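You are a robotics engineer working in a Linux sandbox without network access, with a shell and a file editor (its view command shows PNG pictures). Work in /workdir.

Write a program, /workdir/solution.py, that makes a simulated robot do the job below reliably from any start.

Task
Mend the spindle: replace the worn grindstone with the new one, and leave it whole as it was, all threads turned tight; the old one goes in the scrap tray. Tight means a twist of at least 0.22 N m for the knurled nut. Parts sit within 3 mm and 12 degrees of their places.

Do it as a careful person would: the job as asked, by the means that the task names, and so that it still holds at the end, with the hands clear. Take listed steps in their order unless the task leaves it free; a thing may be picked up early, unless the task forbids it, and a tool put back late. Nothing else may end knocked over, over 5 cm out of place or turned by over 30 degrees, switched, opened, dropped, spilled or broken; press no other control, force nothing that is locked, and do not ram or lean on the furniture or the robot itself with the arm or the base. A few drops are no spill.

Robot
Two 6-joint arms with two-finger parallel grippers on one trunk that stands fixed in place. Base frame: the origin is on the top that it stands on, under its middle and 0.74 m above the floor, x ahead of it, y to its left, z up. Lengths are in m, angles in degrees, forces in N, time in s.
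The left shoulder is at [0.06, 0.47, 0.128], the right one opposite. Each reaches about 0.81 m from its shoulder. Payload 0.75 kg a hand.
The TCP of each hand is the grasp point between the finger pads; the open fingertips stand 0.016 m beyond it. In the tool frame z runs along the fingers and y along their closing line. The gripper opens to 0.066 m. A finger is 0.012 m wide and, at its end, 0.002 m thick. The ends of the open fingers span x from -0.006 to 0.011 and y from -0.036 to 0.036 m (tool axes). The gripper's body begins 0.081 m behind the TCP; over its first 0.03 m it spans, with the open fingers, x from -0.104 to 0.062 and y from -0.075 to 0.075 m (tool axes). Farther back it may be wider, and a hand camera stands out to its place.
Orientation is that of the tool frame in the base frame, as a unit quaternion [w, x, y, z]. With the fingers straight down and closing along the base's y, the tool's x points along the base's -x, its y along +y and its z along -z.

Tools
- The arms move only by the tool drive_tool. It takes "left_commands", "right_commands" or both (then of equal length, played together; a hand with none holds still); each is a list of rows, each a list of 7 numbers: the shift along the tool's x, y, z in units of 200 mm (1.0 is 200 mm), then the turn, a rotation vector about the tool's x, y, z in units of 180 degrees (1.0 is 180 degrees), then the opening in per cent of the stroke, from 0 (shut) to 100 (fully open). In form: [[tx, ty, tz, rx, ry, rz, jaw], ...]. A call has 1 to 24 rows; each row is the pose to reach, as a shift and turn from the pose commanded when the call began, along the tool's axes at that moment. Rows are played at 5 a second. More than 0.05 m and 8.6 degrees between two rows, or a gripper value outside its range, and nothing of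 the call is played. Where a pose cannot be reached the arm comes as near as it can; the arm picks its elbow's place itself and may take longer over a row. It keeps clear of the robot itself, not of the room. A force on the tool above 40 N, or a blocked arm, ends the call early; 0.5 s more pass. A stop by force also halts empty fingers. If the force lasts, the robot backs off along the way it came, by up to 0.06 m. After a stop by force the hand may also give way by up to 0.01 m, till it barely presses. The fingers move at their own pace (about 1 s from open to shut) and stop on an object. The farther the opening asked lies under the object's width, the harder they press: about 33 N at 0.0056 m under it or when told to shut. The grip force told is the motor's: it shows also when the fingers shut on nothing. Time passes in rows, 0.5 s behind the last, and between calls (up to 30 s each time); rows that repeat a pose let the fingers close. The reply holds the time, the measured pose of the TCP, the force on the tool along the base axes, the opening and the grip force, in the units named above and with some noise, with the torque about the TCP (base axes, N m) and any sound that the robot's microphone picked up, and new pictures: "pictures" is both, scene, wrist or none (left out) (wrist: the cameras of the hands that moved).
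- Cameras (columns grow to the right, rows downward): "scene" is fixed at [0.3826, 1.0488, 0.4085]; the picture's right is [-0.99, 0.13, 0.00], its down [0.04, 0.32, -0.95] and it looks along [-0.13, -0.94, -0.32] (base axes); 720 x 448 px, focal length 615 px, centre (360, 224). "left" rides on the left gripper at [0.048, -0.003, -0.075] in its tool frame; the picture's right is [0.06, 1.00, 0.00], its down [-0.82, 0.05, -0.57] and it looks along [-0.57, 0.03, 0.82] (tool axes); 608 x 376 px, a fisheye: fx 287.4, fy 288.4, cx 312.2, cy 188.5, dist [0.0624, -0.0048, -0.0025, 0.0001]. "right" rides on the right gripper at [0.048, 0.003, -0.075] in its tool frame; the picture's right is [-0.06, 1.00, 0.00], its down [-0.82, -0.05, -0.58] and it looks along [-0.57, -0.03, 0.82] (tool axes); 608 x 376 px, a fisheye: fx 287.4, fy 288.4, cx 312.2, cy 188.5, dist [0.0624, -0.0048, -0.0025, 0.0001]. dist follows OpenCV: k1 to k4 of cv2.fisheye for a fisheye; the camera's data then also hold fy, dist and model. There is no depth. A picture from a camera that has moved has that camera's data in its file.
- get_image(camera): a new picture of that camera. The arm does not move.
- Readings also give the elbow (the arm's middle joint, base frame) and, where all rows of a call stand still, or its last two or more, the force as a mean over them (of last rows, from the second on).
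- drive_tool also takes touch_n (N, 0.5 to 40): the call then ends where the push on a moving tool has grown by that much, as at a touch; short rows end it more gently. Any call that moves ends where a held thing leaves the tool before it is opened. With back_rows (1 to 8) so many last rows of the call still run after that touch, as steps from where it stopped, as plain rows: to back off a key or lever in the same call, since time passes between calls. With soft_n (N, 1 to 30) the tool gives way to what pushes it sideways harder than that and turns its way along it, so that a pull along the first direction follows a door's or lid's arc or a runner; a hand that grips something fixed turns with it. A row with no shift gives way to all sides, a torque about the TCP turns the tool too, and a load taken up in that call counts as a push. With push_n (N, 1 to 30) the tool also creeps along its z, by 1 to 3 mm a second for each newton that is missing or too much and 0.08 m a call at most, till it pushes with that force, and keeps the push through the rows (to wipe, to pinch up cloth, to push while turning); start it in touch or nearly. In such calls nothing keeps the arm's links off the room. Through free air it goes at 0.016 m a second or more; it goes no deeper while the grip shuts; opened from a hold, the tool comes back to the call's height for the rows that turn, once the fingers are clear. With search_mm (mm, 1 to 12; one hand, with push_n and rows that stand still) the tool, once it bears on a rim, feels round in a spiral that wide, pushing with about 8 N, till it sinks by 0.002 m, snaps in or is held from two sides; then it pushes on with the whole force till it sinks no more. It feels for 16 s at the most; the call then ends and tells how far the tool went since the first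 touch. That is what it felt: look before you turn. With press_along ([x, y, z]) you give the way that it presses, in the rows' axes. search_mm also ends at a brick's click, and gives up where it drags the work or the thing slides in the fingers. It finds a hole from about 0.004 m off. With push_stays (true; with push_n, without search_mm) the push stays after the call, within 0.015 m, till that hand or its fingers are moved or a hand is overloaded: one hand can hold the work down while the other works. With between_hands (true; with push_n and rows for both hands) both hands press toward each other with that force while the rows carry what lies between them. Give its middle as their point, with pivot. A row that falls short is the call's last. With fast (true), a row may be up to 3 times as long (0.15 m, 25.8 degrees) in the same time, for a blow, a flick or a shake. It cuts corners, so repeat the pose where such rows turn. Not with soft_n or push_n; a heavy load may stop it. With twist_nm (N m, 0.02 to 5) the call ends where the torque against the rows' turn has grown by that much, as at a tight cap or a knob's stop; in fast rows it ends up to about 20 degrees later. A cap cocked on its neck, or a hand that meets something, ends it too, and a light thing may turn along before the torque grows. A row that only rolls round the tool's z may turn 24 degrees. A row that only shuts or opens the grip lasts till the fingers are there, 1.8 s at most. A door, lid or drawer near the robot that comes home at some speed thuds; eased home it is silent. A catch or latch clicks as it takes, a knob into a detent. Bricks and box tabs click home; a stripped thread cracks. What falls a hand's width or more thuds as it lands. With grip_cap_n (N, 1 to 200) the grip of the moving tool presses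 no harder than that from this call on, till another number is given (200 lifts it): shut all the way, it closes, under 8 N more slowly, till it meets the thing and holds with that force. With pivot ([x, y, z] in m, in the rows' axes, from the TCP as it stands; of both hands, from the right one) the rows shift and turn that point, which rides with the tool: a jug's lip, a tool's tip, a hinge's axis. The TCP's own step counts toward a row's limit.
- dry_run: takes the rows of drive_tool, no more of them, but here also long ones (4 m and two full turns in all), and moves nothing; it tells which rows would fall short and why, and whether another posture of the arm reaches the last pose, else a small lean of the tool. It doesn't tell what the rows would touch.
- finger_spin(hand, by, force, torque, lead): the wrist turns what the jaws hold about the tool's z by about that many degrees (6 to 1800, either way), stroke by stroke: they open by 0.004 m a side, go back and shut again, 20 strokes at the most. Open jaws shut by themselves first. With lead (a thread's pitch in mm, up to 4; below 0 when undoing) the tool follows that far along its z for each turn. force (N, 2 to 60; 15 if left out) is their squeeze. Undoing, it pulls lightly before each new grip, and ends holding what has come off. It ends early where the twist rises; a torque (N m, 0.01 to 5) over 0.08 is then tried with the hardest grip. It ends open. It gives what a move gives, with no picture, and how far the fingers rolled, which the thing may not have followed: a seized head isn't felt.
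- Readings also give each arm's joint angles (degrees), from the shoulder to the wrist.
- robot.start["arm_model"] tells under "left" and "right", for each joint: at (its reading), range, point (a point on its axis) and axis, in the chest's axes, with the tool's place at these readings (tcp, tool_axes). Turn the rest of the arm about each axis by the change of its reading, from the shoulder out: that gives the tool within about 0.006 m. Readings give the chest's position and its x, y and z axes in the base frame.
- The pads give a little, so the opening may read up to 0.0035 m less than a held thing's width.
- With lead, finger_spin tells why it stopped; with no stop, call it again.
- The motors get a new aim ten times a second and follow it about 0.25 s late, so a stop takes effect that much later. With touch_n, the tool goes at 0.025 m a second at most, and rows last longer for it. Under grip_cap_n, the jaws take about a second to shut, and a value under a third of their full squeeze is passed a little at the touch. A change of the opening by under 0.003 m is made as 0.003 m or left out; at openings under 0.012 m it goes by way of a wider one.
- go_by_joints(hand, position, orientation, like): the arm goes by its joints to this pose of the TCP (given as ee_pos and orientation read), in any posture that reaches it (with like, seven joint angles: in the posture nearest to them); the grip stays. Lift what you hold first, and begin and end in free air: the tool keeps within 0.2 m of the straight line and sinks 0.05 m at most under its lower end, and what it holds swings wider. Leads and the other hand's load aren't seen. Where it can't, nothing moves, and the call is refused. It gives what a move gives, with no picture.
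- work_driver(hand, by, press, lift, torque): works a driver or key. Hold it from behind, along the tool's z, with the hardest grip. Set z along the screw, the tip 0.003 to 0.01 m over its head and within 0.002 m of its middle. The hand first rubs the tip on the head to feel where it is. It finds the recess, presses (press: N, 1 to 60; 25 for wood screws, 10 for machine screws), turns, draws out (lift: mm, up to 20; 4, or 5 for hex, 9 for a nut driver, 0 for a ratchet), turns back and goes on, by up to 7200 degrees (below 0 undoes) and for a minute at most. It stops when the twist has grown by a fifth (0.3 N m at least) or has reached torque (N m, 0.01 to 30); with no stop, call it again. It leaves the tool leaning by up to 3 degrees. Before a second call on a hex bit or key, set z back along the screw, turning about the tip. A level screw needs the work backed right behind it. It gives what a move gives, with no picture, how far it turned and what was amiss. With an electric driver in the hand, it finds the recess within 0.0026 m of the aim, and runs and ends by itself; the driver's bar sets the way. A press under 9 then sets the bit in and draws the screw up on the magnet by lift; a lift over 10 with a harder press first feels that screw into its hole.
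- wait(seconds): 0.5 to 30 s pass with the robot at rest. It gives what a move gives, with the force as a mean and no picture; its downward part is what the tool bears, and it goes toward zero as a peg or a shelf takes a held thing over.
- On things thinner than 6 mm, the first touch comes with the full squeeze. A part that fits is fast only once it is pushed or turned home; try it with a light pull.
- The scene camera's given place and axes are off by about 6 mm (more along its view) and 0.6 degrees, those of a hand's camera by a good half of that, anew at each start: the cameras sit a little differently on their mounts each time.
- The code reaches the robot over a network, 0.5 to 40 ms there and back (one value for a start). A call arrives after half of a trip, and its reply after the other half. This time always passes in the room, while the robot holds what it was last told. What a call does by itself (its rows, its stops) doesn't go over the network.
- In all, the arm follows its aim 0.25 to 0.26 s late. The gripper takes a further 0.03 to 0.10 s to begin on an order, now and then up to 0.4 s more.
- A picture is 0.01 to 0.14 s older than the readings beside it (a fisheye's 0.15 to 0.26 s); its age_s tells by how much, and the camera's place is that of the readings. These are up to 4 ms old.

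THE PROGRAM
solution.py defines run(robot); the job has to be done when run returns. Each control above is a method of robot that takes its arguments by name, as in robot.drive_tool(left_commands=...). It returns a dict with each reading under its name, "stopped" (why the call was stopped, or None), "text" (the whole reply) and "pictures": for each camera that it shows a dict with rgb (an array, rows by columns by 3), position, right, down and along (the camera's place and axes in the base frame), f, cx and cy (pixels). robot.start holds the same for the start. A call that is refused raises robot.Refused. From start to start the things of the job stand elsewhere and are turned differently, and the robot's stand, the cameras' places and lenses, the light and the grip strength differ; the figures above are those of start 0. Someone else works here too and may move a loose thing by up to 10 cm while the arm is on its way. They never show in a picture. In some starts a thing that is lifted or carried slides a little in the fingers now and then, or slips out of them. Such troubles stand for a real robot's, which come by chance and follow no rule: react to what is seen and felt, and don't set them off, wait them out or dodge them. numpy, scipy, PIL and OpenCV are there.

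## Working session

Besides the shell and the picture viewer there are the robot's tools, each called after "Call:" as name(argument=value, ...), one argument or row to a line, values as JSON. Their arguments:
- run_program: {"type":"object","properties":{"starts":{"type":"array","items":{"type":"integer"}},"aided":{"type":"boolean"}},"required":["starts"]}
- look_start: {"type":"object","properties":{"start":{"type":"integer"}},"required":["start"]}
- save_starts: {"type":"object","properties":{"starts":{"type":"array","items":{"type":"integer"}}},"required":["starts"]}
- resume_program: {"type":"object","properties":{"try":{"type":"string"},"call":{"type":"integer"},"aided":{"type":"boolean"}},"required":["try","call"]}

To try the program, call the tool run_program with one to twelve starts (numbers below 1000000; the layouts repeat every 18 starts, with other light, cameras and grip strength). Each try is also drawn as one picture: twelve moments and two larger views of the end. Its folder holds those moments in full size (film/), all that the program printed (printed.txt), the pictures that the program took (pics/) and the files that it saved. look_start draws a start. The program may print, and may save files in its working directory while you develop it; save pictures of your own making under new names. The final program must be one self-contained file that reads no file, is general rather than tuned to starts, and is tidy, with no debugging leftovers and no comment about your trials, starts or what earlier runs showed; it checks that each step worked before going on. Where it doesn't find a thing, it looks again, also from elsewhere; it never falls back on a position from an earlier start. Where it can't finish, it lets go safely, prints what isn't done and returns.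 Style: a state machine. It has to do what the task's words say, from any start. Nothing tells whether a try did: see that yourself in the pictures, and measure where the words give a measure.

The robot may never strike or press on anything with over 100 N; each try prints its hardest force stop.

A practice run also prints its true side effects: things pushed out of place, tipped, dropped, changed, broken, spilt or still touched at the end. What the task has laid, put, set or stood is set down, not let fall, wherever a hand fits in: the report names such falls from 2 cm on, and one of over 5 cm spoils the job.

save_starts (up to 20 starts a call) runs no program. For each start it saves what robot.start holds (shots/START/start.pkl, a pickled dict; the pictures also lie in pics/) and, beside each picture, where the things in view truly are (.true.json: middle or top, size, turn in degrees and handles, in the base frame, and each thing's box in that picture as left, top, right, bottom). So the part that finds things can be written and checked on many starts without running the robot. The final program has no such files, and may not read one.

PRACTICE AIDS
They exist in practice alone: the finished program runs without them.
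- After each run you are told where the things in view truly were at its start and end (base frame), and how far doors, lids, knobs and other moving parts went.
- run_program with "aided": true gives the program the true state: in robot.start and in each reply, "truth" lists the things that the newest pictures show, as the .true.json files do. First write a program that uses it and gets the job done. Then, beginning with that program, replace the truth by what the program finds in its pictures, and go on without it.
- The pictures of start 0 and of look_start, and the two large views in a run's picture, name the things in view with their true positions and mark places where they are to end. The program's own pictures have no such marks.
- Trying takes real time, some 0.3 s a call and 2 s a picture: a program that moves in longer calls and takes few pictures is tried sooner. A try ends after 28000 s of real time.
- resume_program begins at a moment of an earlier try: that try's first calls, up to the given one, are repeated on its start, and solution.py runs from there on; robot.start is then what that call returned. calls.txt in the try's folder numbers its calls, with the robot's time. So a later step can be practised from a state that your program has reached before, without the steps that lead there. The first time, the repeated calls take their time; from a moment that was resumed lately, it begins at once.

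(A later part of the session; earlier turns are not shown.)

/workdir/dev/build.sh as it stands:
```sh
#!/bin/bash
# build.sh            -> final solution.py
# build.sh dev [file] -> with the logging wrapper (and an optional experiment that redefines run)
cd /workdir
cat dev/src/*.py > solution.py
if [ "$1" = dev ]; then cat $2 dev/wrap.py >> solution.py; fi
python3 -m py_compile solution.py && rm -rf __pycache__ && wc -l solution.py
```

View /workdir/view/m.png

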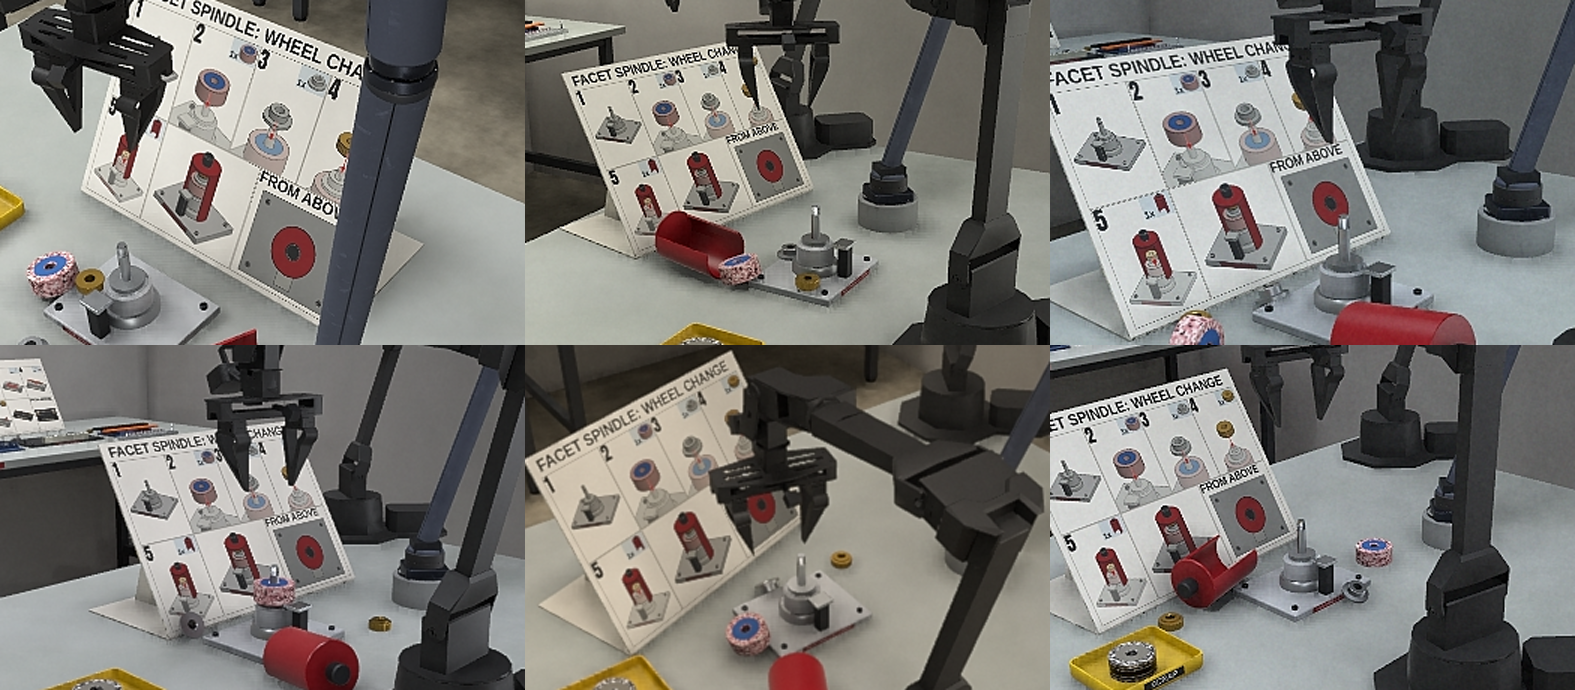

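```bash
cd /workdir && dev/build.sh && wc -l solution.py dev/src/*.py
```

```text
1749 solution.py
  1749 solution.py
   143 dev/src/a_geometry.py
   176 dev/src/b_photo.py
   349 dev/src/c_things.py
   260 dev/src/d_arm.py
   163 dev/src/e_room.py
   658 dev/src/f_job.py
  3498 total
```

```bash
cd /workdir && cat dev/src/a_geometry.py dev/src/b_photo.py
```

```text
"""Change the grindstone of the spindle.

Guard, nut and flange are taken off and parked on the table, the worn stone goes into the
scrap tray, and the new stone, flange, nut and guard are fitted again.  Every move is aimed
with the hand cameras.  Lengths are in metres, joint angles in radians, other angles in
degrees, and poses are 4 x 4 matrices.
"""
from dataclasses import dataclass, field
from enum import Enum

import cv2
import numpy as np
from scipy.signal import fftconvolve
from scipy.spatial.transform import Rotation


class Setback(Exception):
    """A step did not work out; it may be tried again."""


# ---------------------------------------------------------------------------------- geometry

UP = np.array([0.0, 0.0, 1.0])


def about(axis, radians):
    """Rotation matrices about a coordinate axis (0, 1 or 2), for any array of angles."""
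    i, j = (axis + 1) % 3, (axis + 2) % 3
    matrix = np.zeros(np.shape(radians) + (3, 3))
    matrix[..., axis, axis] = 1
    matrix[..., i, i] = matrix[..., j, j] = np.cos(radians)
    matrix[..., j, i] = np.sin(radians)
    matrix[..., i, j] = -np.sin(radians)
    return matrix


def frame(rotation, position):
    shape = np.broadcast_shapes(np.shape(rotation)[:-2], np.shape(position)[:-1])
    pose = np.zeros(shape + (4, 4))
    pose[..., :3, :3], pose[..., :3, 3], pose[..., 3, 3] = rotation, position, 1
    return pose


def upright(position, yaw=0.0):
    return frame(about(2, np.radians(yaw)), position)


def inverse(pose):
    return np.linalg.inv(pose)


def apply(pose, points):
    return points @ np.swapaxes(pose[..., :3, :3], -1, -2) + pose[..., None, :3, 3]


def raised(pose, height):
    return upright(np.multiply.outer(height, UP)) @ pose


def nudge(step):
    """The pose of a small step: a rotation vector, then a shift."""
    return frame(Rotation.from_rotvec(step[:3]).as_matrix(), step[3:])


def step_of(pose):
    return np.r_[Rotation.from_matrix(pose[:3, :3]).as_rotvec(), pose[:3, 3]]


def spread(degrees, metres):
    """Covariance of a step, from its standard deviations."""
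    return np.diag(np.r_[np.radians(degrees) * np.ones(3), metres * np.ones(3)] ** 2)


def distance(a, b):
    """Distance on the table's plane."""
    a, b = np.asarray(a), np.asarray(b)
    return np.hypot(a[..., 0] - b[..., 0], a[..., 1] - b[..., 1])


def wrapped(degrees):
    return (degrees + 180) % 360 - 180


def grid(xs, ys, z=0.0):
    """Points of a level grid, indexed [y, x]."""
    x, y = np.meshgrid(xs, ys)
    return np.dstack([x, y, np.full(x.shape, z)])


def span(half, step):
    count = int(round(half / step))
    return np.arange(-count, count + 1) * step


def heading(vector):
    return np.degrees(np.arctan2(vector[..., 1], vector[..., 0]))


def angle_between(a, b):
    """Degrees by which the orientations of poses differ."""
    trace = (a[..., :3, :3] * b[..., :3, :3]).sum(axis=(-1, -2))
    return np.degrees(np.arccos(np.clip((trace - 1) / 2, -1, 1)))


def hand_pose(point, yaw, lean, at=np.zeros(3)):
    """Tool pose with the fingers down and the place `at` of the tool frame at `point`.

    The hand leans about its closing line, the wrist moving toward the heading `yaw`."""
    rotation = about(2, np.radians(yaw)) @ about(1, np.radians(np.add(lean, 180)))
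    return frame(rotation, point - (rotation @ np.asarray(at)[..., None])[..., 0])


# -------------------------------------------------------------------------------- kinematics

UPPER_ARM, FOREARM, WRIST_TO_TCP = np.hypot(0.06, 0.3), 0.3, 0.2
ELBOW_BEND = np.arctan2(0.06, 0.3)


def elbow_of(shoulder, q):
    link = about(2, q[..., 0]) @ about(1, q[..., 1] + ELBOW_BEND)
    return shoulder + UPPER_ARM * link[..., 2]


def pose_of(shoulder, q):
    forearm = about(2, q[..., 0]) @ about(1, q[..., 1] + q[..., 2])
    tool = forearm @ about(2, q[..., 3]) @ about(1, q[..., 4]) @ about(2, q[..., 5])
    wrist = elbow_of(shoulder, q) + FOREARM * forearm[..., 2]
    return frame(tool, wrist + WRIST_TO_TCP * tool[..., 2])


def joints_of(shoulder, pose):
    """Elbow-up joint angles for tool poses; the arm is stretched where they are too far."""
    x, y, z = np.moveaxis(pose[..., :3, 3] - WRIST_TO_TCP * pose[..., :3, 2] - shoulder, -1, 0)
    cosine = (x * x + y * y + z * z - UPPER_ARM ** 2 - FOREARM ** 2) / (2 * UPPER_ARM * FOREARM)
    elbow = np.arccos(np.clip(cosine, -1, 1))
    swing = np.arctan2(y, x)
    tip = np.arctan2(np.hypot(x, y), z) - np.arctan2(FOREARM * np.sin(elbow),
                                                     UPPER_ARM + FOREARM * np.cos(elbow))
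    w = np.swapaxes(about(2, swing) @ about(1, tip + elbow), -1, -2) @ pose[..., :3, :3]
    return np.stack([swing, tip - ELBOW_BEND, elbow + ELBOW_BEND,
                     np.arctan2(w[..., 1, 2], w[..., 0, 2]),
                     np.arccos(np.clip(w[..., 2, 2], -1, 1)),
                     np.arctan2(w[..., 2, 1], -w[..., 2, 0])], axis=-1)


# ---------------------------------------------------------------------------------- pictures

def camera_pose(picture):
    u, _, v = np.linalg.svd(np.array([picture['right'], picture['down'], picture['along']]).T)
    return frame(u @ v, np.array(picture['position']))


def blur(image, sigma):
    return cv2.GaussianBlur(image.astype(np.float32), (0, 0), sigma)


def slopes(image):
    return (cv2.Sobel(image, cv2.CV_32F, 1, 0, scale=1 / 8),
            cv2.Sobel(image, cv2.CV_32F, 0, 1, scale=1 / 8))


def sample(image, pixels, border=cv2.BORDER_REPLICATE):
    """Interpolated values of an image at an array of pixel positions."""
    flat = pixels.reshape(len(pixels), -1, 2).astype(np.float32)
    values = cv2.remap(image, flat, None, cv2.INTER_LINEAR, borderMode=border)
    return values.reshape(pixels.shape[:-1] + image.shape[2:])


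def colour_share(rgb, colour):
    """How clearly pixels are red, yellow or blue, from 0 to 1."""
    r, g, b = np.moveaxis(rgb, -1, 0)
    excess = {'red': r - np.maximum(g, b) - np.maximum(g - b, 0),
              'yellow': np.minimum(r, g) - b - 0.3 * abs(r - g),
              'blue': 0.88 * b - r}[colour]
    return np.clip((excess / (rgb.max(axis=-1) + 15) - 0.1) / 0.15, 0, 1).astype(np.float32)


def camera_tint(picture):
    """The colour cast of a hand camera, from the grey fingers in its lower corners."""
    colour = picture['rgb'][-46:-6, np.r_[10:110, -110:-10]].mean(axis=(0, 1)) + 1
    return colour / colour.max()


class Photo:
    """A hand camera's picture, with the camera's pose and the pixels the fingers leave free."""

    def __init__(self, picture, pose, tint=1.0):
        self.pose = pose
        self.focus = np.array([picture['f'], picture['fy']])
        self.middle = np.array([picture['cx'], picture['cy']])
        self.bend = np.r_[picture['dist'][::-1], 1]
        self.rgb = blur(np.minimum(picture['rgb'] / tint, 255), 0.8)
        self.free = np.zeros(self.rgb.shape[:2], np.float32)
        self.free[4:-4, 4:-4] = 1
        grey = self.rgb.mean(axis=2)
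        slope = np.linalg.norm(np.dstack(slopes(self.rgb)), axis=2)
        self.grain = 1 + 1.5 * float(np.percentile(slope[grey >= np.median(grey)], 35))

    def pixels(self, points):
        x, y, z = np.tensordot(self.pose[:3, :3].T, points - self.pose[:3, 3], (1, -1))
        radius = np.sqrt(x * x + y * y) + 1e-12
        angle = np.minimum(np.arctan2(radius, z), 1.5)
        scale = angle * np.polyval(self.bend, angle * angle) / radius
        return np.stack([x * scale, y * scale], axis=-1) * self.focus + self.middle

    def shows(self, pixels):
        return sample(self.free, pixels, cv2.BORDER_CONSTANT) > 0.5

    def pixel_size(self, point):
        return np.linalg.norm(point - self.pose[:3, 3]) / self.focus[0]


# An outline is an array of edge points: position, direction of the edge, and contrast
# (1 where the thing is known to be darker than what lies around it, else 0).

def circle(radius, z, count=48, centre=(0, 0), contrast=0):
    angle = np.linspace(0, 2 * np.pi, count, endpoint=False)
    c, s, one = np.cos(angle), np.sin(angle), np.ones(count)
    return np.c_[centre[0] + radius * c, centre[1] + radius * s, z * one, -s, c, 0 * one,
                 contrast * one]


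def segment(start, end, count, contrast=0):
    way = np.subtract(end, start)
    points = start + np.outer((np.arange(count) + 0.5) / count, way)
    return np.c_[points, np.tile(np.r_[way / np.linalg.norm(way), contrast], (count, 1))]


def project(photo, outline, pose):
    """Pixel positions of an outline and its outward normals in the picture."""
    pixels = photo.pixels(apply(pose, outline[:, :3]))
    along = photo.pixels(apply(pose, outline[:, :3] + 1e-4 * outline[:, 3:6])) - pixels
    along /= np.linalg.norm(along, axis=1, keepdims=True)
    return pixels, np.c_[-along[:, 1], along[:, 0]]


def edge_strength(change, contrast):
    """Strength of colour changes across edges (axes: edge point, trial, colour)."""
    signed = np.maximum(change.sum(axis=-1), 0) / np.sqrt(3)
    return np.where(contrast[:, None] > 0, signed, np.linalg.norm(change, axis=-1))


def best_shift(photo, pixels, normals, contrast, reach):
    """The shift in pixels that lays the most outline points on edges."""
    shifts = grid(span(reach, 1), span(reach, 1))[..., :2].reshape(-1, 2)
    across, down = (sample(slope, pixels[:, None] + shifts) for slope in slopes(blur(photo.rgb, 1)))
    change = across * normals[:, None, :1] + down * normals[:, None, 1:]
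    askew = np.linalg.norm(across * normals[:, None, 1:] - down * normals[:, None, :1], axis=-1)
    strength = edge_strength(change, contrast)
    score = (strength / (strength + 2 * askew + 2 * photo.grain)).mean(axis=0)
    return shifts[np.argmax(score * (1 - 0.1 * (shifts ** 2).sum(axis=1) / reach ** 2))]


def nearest_edges(photo, pixels, normals, contrast, reach):
    """For each outline point: how far along its normal an edge lies, and how clear it is."""
    steps = span(reach + 1, 0.5)
    line = pixels[:, None] + steps[:, None] * normals[:, None]
    aside = 1.2 * normals[:, None, ::-1] * [1, -1]
    profile = sum(sample(photo.rgb, line + k * aside) for k in (-1, 0, 1)) / 3
    strength = edge_strength((profile[:, 3:] - profile[:, :-3]) / 1.5, contrast)
    steps = steps[:-3] + 0.75
    left, mid, right = strength[:, :-2], strength[:, 1:-1], strength[:, 2:]
    peaks = mid * (mid >= left) * (mid >= right)
    pick = np.arange(len(pixels)), np.argmax(peaks * np.exp(-(steps[1:-1] / reach) ** 2), axis=1)
    a, b, c = left[pick], mid[pick], right[pick]
    offset = steps[1:-1][pick[1]] + 0.25 * np.clip((c - a) / (2 * b - a - c + 1e-6), -1, 1)
    return offset, np.clip(peaks[pick] / photo.grain - 0.7, 0, 1.5) / 1.5


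@dataclass
class Fit:
    pose: np.ndarray
    step: np.ndarray
    cov: np.ndarray
    match: np.ndarray
    shown: np.ndarray

    def quality(self, which=slice(None)):
        return self.match[which].sum() / max(self.shown[which].sum(), 8)


def align(photo, outline, pose, cov, search=0, pieces=1, start=np.zeros(6)):
    """Move `pose` by a step of prior covariance `cov` till the outline lies on edges.

    With `search`, each of the outline's `pieces` is first sought within so many pixels."""
    step, prior, contrast = start, np.linalg.inv(cov), outline[:, 6]
    posterior = cov

    def linearised():
        at = [photo.pixels(apply(pose @ nudge(step + d), outline[:, :3]))
              for d in np.r_[np.zeros((1, 6)), 1e-5 * np.eye(6)]]
        return at[0], np.stack([(moved - at[0]) / 1e-5 for moved in at[1:]], axis=-1)

    def solve(targets, normals, weight, slack):
        nonlocal step, posterior
        for _ in range(4):
            pixels, jacobian = linearised()
            miss = ((targets - pixels) * normals).sum(axis=1)
            rows = np.einsum('ni,nij->nj', normals, jacobian)
            trust = weight / (1 + (miss / slack) ** 2)
            posterior = np.linalg.inv(prior + rows.T @ (trust[:, None] * rows))
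            step = step + posterior @ (rows.T @ (trust * miss) - prior @ step)
        return miss

    if search:
        pixels, normals = project(photo, outline, pose @ nudge(step))
        shown = photo.shows(pixels)
        for piece in np.array_split(np.arange(len(outline)), pieces):
            used = piece[shown[piece]]
            if len(used):
                pixels[piece] += best_shift(photo, pixels[used], normals[used], contrast[used],
                                            search)
        solve(pixels, normals, shown / 4, 50)
    for reach in (5, 3.5, 2.5, 2):
        pixels, normals = project(photo, outline, pose @ nudge(step))
        shown = photo.shows(pixels)
        offset, clarity = nearest_edges(photo, pixels, normals, contrast, reach)
        miss = solve(pixels + offset[:, None] * normals, normals, clarity * shown, reach / 3)
    return Fit(pose @ nudge(step), step, posterior, clarity * shown * (abs(miss) < 1), shown)
```

```bash
cd /workdir && cat dev/src/c_things.py
```

```text
# ------------------------------------------------------------------- the things and their looks

FINGERTIP = 0.016               # beyond the TCP
PAD_MIDDLE = 0.0025             # along the tool's x
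FINGER_HALF = 0.005
FULL_OPENING = 0.066
CORNERS = np.array([[-1, -1], [1, -1], [1, 1], [-1, 1]])
PLATE_HALF, PLATE_TOP = np.array([0.0788, 0.0636]), 0.012
SCREW_PLACE = np.array([0.0664, 0.0513])
REST_MIDDLE, REST_HALF, REST_TOP = np.array([0, -0.0465]), np.array([0.0132, 0.0115]), 0.063
COLUMN_RADIUS, COLUMN_TOP = 0.027, 0.061    # the stone lies on it
SHAFT_RADIUS, SHAFT_TOP = 0.006, 0.1115
GUARD_GAP = 59                  # half the angle of its open side
TRAY_HALF, TRAY_RIM, TRAY_FLOOR = np.array([0.065, 0.055]), 0.022, 0.004
LEAFLET_HALF, LEAFLET_TOP, LEAFLET_SLOPE = np.array([0.21, 0.0965]), 0.265, 2.0


@dataclass(eq=False)
class Part:
    """A round part of the spindle.  Its own frame has the origin in the middle of its foot."""
    name: str
    tiers: tuple                # radius and top height of its cylinders, from the widest up
    rings: tuple                # radius and height of the circles that show from above
    steps: tuple                # and of those that show only on the near side
    colour: tuple               # colour, and the radius and height at which it shows
    bite: float                 # how far the fingertips go below its top
    opening: float              # of the fingers, before they shut on it
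    seat: float                 # height of its foot on the spindle
    faintest: float = 0.22      # the least score of its rings in a photo
    place: str = 'spindle'      # or 'table', 'hand', 'tray', 'lost'
    foot: np.ndarray = field(default_factory=lambda: np.zeros(3))
    yaw: float = 0.0            # the guard is open toward its -y
    home: np.ndarray = None     # the pose in which it, or the worn stone, sat on the spindle
    stance: np.ndarray = None   # and the pose of the hand that held it there
    relays: int = 0             # how often it was set down for a new grip
    tried: tuple = ()           # the yaws at which taking it has failed

    @property
    def radius(self):
        return self.tiers[0][0]

    @property
    def height(self):
        return self.tiers[-1][1]

    @property
    def width(self):
        return 2 * self.tiers[-1][0]

    @property
    def pose(self):
        return upright(self.foot, self.yaw)

    @property
    def relay_cost(self):
        """What it costs to set it down for a new grip, against the awkwardness of poses."""
        return 8.0 * (1 + 2 * self.relays)

    def outline(self):
        return np.vstack([circle(r, z, 16 + int(1500 * r)) for r, z in self.rings + self.steps])

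    def hull(self):
        """Points on the rims of its foot and its top."""
        rims = ((self.radius, 0), (self.radius / 2, 0)) + self.tiers
        return np.vstack([circle(r, z, 12)[:, :3] for r, z in rims])

    def grip(self, foot, yaw, lean):
        """The tool pose in which the middle of the pads meets it."""
        tilt = np.radians(lean)
        depth = (self.bite - FINGER_HALF * abs(np.sin(tilt))) / 2
        pad = np.multiply.outer(FINGERTIP - depth / np.cos(tilt), UP) + [PAD_MIDDLE, 0, 0]
        return hand_pose(foot + np.multiply.outer(self.height - depth, UP), yaw, lean, pad)


def spindle_parts():
    """The stack from the bottom up, and the new stone."""
    stone = dict(tiers=((0.029, 0.025),), rings=((0.029, 0.025), (0.0201, 0.025), (0.0067, 0.025)),
                 steps=(), bite=0.018, opening=FULL_OPENING, seat=COLUMN_TOP)
    return (Part('worn stone', colour=None, faintest=0.12, **stone),
            Part('flange', tiers=((0.02, 0.0047), (0.0135, 0.014)),
                 rings=((0.02, 0.0045), (0.0135, 0.0133), (0.0066, 0.014)),
                 steps=((0.0135, 0.0057),), colour=None, bite=0.007, opening=0.036, seat=0.086),
            Part('nut', tiers=((0.0167, 0.014),), rings=((0.0167, 0.014), (0.0063, 0.014)),
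                 steps=(), colour=('yellow', 0.012, 0.014), bite=0.01, opening=0.048, seat=0.1),
            Part('guard', tiers=((0.0385, 0.112), (0.013, 0.135)),
                 rings=((0.0385, 0.1112), (0.013, 0.1336)), steps=((0.013, 0.1172),),
                 colour=('red', 0.028, 0.115), bite=0.0145, opening=0.048, seat=PLATE_TOP),
            Part('new stone', colour=('blue', 0.015, 0.025), place='lost', **stone))


def finger_corners(width, side):
    """Corners of a finger's end in the tool frame, from its back round the tip to its pad."""
    y = width / 2 + 0.0003
    return np.array([[0.013, y + 0.008, -0.005], [0.0081, y + 0.0016, FINGERTIP],
                     [0.0081, y, FINGERTIP], [-0.002, y, FINGERTIP],
                     [-0.0055, y, -0.005]]) * [1, side, 1]


def finger_outline():
    edges = []
    for side in (-1, 1):
        corners = finger_corners(FULL_OPENING, side)[::side]
        for a, b in (corners[0:2], corners[3:5], corners[1:3] if side < 0 else corners[2:4]):
            edges.append(segment(a + (b - a) / 10, b - (b - a) / 10, 14, contrast=1))
    return np.vstack(edges)


def mask_fingers(photo, width):
    """Mark the fingers in a photo whose pose is given in the tool frame."""
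    height, breadth = photo.free.shape
    for side in (-1, 1):
        corners = finger_corners(width, side)
        corners[[0, 4]] += 2 * (corners[[0, 4]] - corners[[1, 3]])
        edge = photo.pixels(corners)
        border = 0 if side < 0 else breadth
        shape = np.int32(np.r_[edge, [[edge[4, 0], height], [border, height],
                                      [border, min(edge[0, 1], edge[1, 1] + 15)]]])
        cv2.fillPoly(photo.free, [shape], 0)
        cv2.polylines(photo.free, [shape], True, 0, 7)


def mask_part(photo, part, pose):
    shape = cv2.convexHull(np.int32(photo.pixels(apply(pose, part.hull()))))
    cv2.fillPoly(photo.free, [shape], 0)
    cv2.polylines(photo.free, [shape], True, 0, 15)


def unhidden(outline, photo, pose, tiers):
    """The points of an outline that no cylinder (radius, top height) on its axis hides."""
    points = outline[:, :3]
    sight = apply(inverse(pose), photo.pose[None, :3, 3]) - points
    nearest = -(points * sight)[:, :2].sum(axis=1) / (sight[:, :2] ** 2).sum(axis=1)
    hidden, own = np.zeros(len(points), bool), distance(points, [0, 0])
    for radius, top in tiers:
        share = np.clip(nearest, 0, np.maximum((top - points[:, 2]) / sight[:, 2], 0))
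        passing = distance(points + share[:, None] * sight, [0, 0])
        hidden |= (passing < np.minimum(radius + 0.001, own - 1e-5)) & (points[:, 2] < top - 0.0015)
    return outline[~hidden]


def ring_map(photo, points, cell, radii):
    """How well circles of these radii round each point of a level grid lie on edges."""
    pixels = photo.pixels(points)
    across, down = slopes(blur(sample(photo.rgb, pixels), 0.9))
    floor = (2 * photo.grain) ** 2
    weight = photo.shows(pixels) / ((across ** 2 + down ** 2).sum(axis=2) + floor)
    directions = ((across + 1j * down) ** 2).sum(axis=2) * weight
    maps = []
    for radius in radii:
        x, y, _ = np.moveaxis(grid(*[span(radius + 3 * cell, cell)] * 2), -1, 0)
        band = np.exp(-0.5 * ((np.hypot(x, y) - radius) / max(0.7 * cell, 0.02 * radius)) ** 2)
        kernel = np.complex64(band / band.sum() * np.exp(-2j * np.arctan2(y, x)))
        maps.append(fftconvolve(directions, kernel, 'same').real)
    return maps


def shows_colour(photo, part, poses):
    """Share of the visible top that has the part's colour, or none if the part has none."""
    name, radius, height = part.colour or (None, 0.8 * part.rings[1][0], part.height)
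    pixels = photo.pixels(apply(poses, circle(radius, height, 16)[:, :3]))
    rgb, shown = sample(photo.rgb, pixels), photo.shows(pixels)
    if name:
        share = colour_share(rgb, name)
    else:
        share = np.min([1 - colour_share(rgb, other) for other in ('red', 'blue')], axis=0)
    return (share * shown).sum(axis=-1) / np.maximum(shown.sum(axis=-1), 8)


def part_guesses(photo, part, near, reach, count=4):
    """Likely poses of a part that stands at the height of `near`, the best first."""
    cell = np.clip(photo.pixel_size(near + part.height * UP), 0.0006, 0.0014)
    offsets = span(reach + part.radius, cell)
    feet = grid(offsets, offsets) + near
    maps = []
    for height in {z for _, z in part.rings}:
        maps += ring_map(photo, feet + height * UP, cell, [r for r, z in part.rings if z == height])
    score = np.exp(np.log(np.maximum(maps, 0.03)).mean(axis=0)).astype(np.float32)
    peaks = (score == cv2.dilate(score, np.ones((9, 9)))) & (score > 0.07)
    peaks &= distance(feet, near) <= reach
    if not peaks.any():
        return []
    poses = upright(feet[peaks])
    score = score[peaks] * shows_colour(photo, part, poses)
    return [(score[k], poses[k]) for k in np.argsort(-score)[:count] if score[k] > 0.05]


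def fit_part(photo, part, pose, cov, search=0):
    """Refine the pose of a part, with `cov` for its top.  Returns it and a quality up to 1."""
    shaft = ((SHAFT_RADIUS, SHAFT_TOP - pose[2, 3]),) if part.place == 'spindle' else ()
    outline = unhidden(part.outline(), photo, pose, part.tiers + shaft)
    outline[:, 2] -= part.height
    top = upright(part.height * UP)
    fit = align(photo, outline, pose @ top, cov, search)
    pose = fit.pose @ inverse(top)
    radii = np.linalg.norm(outline[:, :2], axis=1)
    weakest = min(fit.quality(np.isclose(radii, radius)) for radius, _ in part.rings)
    colour = min(1, 2 * shows_colour(photo, part, pose[None])[0])
    return pose, colour * min(1, 2 * fit.shown.mean()) * (2 * fit.quality() + weakest) / 3


def guard_fit(photo, guard, foot, yaws):
    """For each yaw: how well the guard's open side then agrees with the red of its wall."""
    wall = np.array([circle(guard.radius, z, 240)[:, :3] for z in (0.012, 0.024, 0.036)])
    sight = photo.pose[:2, 3] - foot[:2] - wall[0, :, :2]
    facing = (sight * wall[0, :, :2]).sum(axis=1) / np.linalg.norm(sight, axis=1) / guard.radius
    pixels = photo.pixels(wall + foot)
    red = (2 * sample(colour_share(photo.rgb, 'red'), pixels) - 1) * photo.shows(pixels)
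    is_open = abs(wrapped(heading(wall[0]) - np.c_[yaws] + 90)) < GUARD_GAP
    return np.where(is_open, -0.5, 0.5) @ (red.mean(axis=0) * np.maximum(facing - 0.2, 0))


def sides(corners, count):
    """The outlines of a polygon's sides, short of its corners."""
    ends = zip(corners, np.roll(corners, -1, axis=0))
    return [segment(a + (b - a) / 16, b - (b - a) / 16, count) for a, b in ends]


def spindle_outline(photo, pose, guard):
    """What a camera sees of the edges of the spindle's plate and its guard."""
    eye = apply(inverse(pose), photo.pose[None, :3, 3])[0]
    edges = [circle(0.0045, 0.0135, 12, screw, contrast=1) for screw in SCREW_PLACE * CORNERS]
    edges += [side for side in sides(np.c_[PLATE_HALF * CORNERS, np.full(4, PLATE_TOP)], 24)
              if np.cross(side[0, 3:6], eye - side[0, :3])[2] > -0.0035]
    edges.append(guard.outline() + [0, 0, guard.seat, 0, 0, 0, 0])
    tiers = [(radius, guard.seat + top) for radius, top in guard.tiers]
    return unhidden(np.vstack(edges), photo, pose, tiers)


def plate_guess(photo, axis):
    """The pose of the plate, but for half a turn, from the place of its axis."""
    cell = 0.0015
    offsets = span(0.125, cell)
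    pixels = photo.pixels(grid(offsets, offsets, PLATE_TOP) + axis)
    shown = photo.shows(pixels)
    grey = np.log(sample(photo.rgb, pixels).mean(axis=2) + 20)
    spots = np.clip(blur(grey, 5) - blur(grey, 1.5), 0, 0.4) * shown
    edges = [blur(np.tanh(abs(slope) * 30) * shown, 1) for slope in slopes(blur(grey, 1))]
    shifts = grid(span(0.012, cell), span(0.012, cell)).reshape(-1, 3)
    screws, corners = (np.c_[half * CORNERS, np.zeros(4)] for half in (SCREW_PLACE, PLATE_HALF))
    rim = np.vstack(sides(corners, 12))
    best = (-1, None)
    for yaw in range(0, 180, 2):
        poses = upright(shifts, yaw)
        at_screws, at_rim = (apply(poses, p[:, :3])[..., :2] / cell + len(offsets) // 2
                             for p in (screws, rim))
        way = abs(rim[:, 3:6] @ poses[0, :3, :3].T)
        on_edge = sample(edges[0], at_rim) * way[:, 1] + sample(edges[1], at_rim) * way[:, 0]
        score = sample(spots, at_screws).sum(axis=1) + on_edge.mean(axis=1)
        if score.max() > best[0]:
            best = score.max(), upright(axis + shifts[score.argmax()], yaw)
    return best[1]


def find_tray(photo, near, reach):
    """The tray's pose, and the share of it that was seen."""
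    cell = 0.002 + reach / 150
    offsets = span(reach + 0.09, cell)
    points = grid(offsets + near[0], offsets + near[1], TRAY_RIM - 0.004)
    pixels = photo.pixels(points)
    yellow = sample(colour_share(photo.rgb, 'yellow'), pixels)
    evidence = (2 * yellow - 1) * photo.shows(pixels)
    patch = grid(span(0.09, cell), span(0.09, cell))
    aside = 0.1 * distance(points, near) + (distance(points, near) > reach)
    best = (None, -1)
    for yaw in range(0, 180, 6):
        inside = (abs(patch @ about(2, np.radians(yaw)))[..., :2] < TRAY_HALF).all(axis=2)
        score = fftconvolve(evidence, np.float32(inside / inside.sum()), 'same')
        k = np.unravel_index(np.argmax(score - aside), score.shape)
        if score[k] > best[1]:
            best = upright(points[k] * [1, 1, 0], yaw), score[k]
    return best


def shows_tray(photo, pose):
    """Whether what a photo shows of the tray's supposed place is all yellow."""
    floor = grid(*(span(half - 0.008, 0.004) for half in TRAY_HALF), TRAY_FLOOR)
    pixels = photo.pixels(apply(pose, floor))
    yellow = sample(colour_share(photo.rgb, 'yellow'), pixels)[photo.shows(pixels)]
    return len(yellow) > 20 and yellow.mean() > 0.8


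def print_map(photo, known):
    """1 where a photo shows print on bright paper, -1 where not, 0 over the known things."""
    def morphed(image, operation, size):
        disc = cv2.getStructuringElement(cv2.MORPH_ELLIPSE, (size, size))
        return cv2.morphologyEx(np.uint8(image), operation, disc).astype(np.float32)

    shown = photo.free.copy()
    for points in known:
        cv2.fillPoly(shown, [cv2.convexHull(np.int32(photo.pixels(points)))], 0)
    grey = photo.rgb.mean(axis=2)
    bright = 0.6 * np.percentile(grey[shown > 0], 75)
    ink = False
    for size, contrast in ((13, 0.07), (95, 0.3)):
        paper = morphed(grey * shown, cv2.MORPH_CLOSE, size)
        ink |= (paper - grey > contrast * paper + 2 * photo.grain) & (paper > bright)
    filled = morphed(morphed(ink * shown, cv2.MORPH_CLOSE, 45), cv2.MORPH_OPEN, 9)
    return blur((2 * filled - 1) * shown, 2)


def find_leaflet(photos, spindle, known):
    """The pose of the leaflet's stand, which faces the spindle; None where none is near."""
    (half, depth), top = LEAFLET_HALF, LEAFLET_TOP
    x, z, _ = grid(np.linspace(0.015 - half, half - 0.015, 13),
                   np.linspace(0.012, top - 0.012, 8)).reshape(-1, 3).T
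    face = np.c_[x, z / LEAFLET_SLOPE - depth, z]
    around = np.r_[face[:13] - [0, 0.015, 0.012], face[::13] - [0.025, 0, 0],
                   face[12::13] + [0.025, 0, 0]]
    points = np.r_[face, around]
    weights = np.r_[np.ones(len(face)), -np.ones(len(around))] / len(face)
    maps = [print_map(photo, known) for photo in photos]

    def scores(poses):
        total, placed = np.zeros(len(poses)), apply(poses, points)
        for photo, printed in zip(photos, maps):
            eye = apply(inverse(poses), photo.pose[None, :3, 3])[:, 0] - face.mean(axis=0)
            facing = np.clip(eye @ [0, -LEAFLET_SLOPE, 1] / np.linalg.norm(eye, axis=1), 0, 1)
            seen = sample(printed, photo.pixels(placed), cv2.BORDER_CONSTANT)
            total += facing * (seen @ weights)
        return total

    places = grid(span(0.6, 0.025), span(0.6, 0.025)).reshape(-1, 3)
    places = places[abs(distance(places, [0, 0]) - 0.38) < 0.22]
    poses = np.vstack([upright(places + spindle, heading(places) - 90 + turn)
                       for turn in span(48, 12)])
    for step in (0.012, 0.005):
        best = poses[np.argmax(scores(poses))]
        shifts = grid(span(3 * step, step), span(3 * step, step)).reshape(-1, 3)
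        poses = best @ np.vstack([upright(shifts, turn) for turn in span(900 * step, 300 * step)])
    score = scores(poses)
    return poses[np.argmax(score)] if score.max() > 0.3 else None


def bare_table(photos, spindle, points):
    """Which points of a grid some photo shows to be plain table top, like that at the spindle."""
    bare = np.zeros(points.shape[:2], bool)
    for photo in photos:
        pixels = photo.pixels(points)
        shade = np.log(blur(sample(photo.rgb, pixels), 0.8) + 10)
        plain = photo.shows(pixels) & (np.hypot(*slopes(shade)).max(axis=2) < 0.035)
        plain &= distance(points, photo.pose[:3, 3]) < 1.5 * photo.pose[2, 3]
        near = plain & (abs(distance(points, spindle) - 0.14) < 0.04)
        if near.sum() > 100:
            change = shade - np.median(shade[near], axis=0)
            alike = (np.ptp(change, axis=2) < 0.05) & (abs(change.mean(axis=2)) < 0.3)
            bare |= plain & alike
    return bare
```

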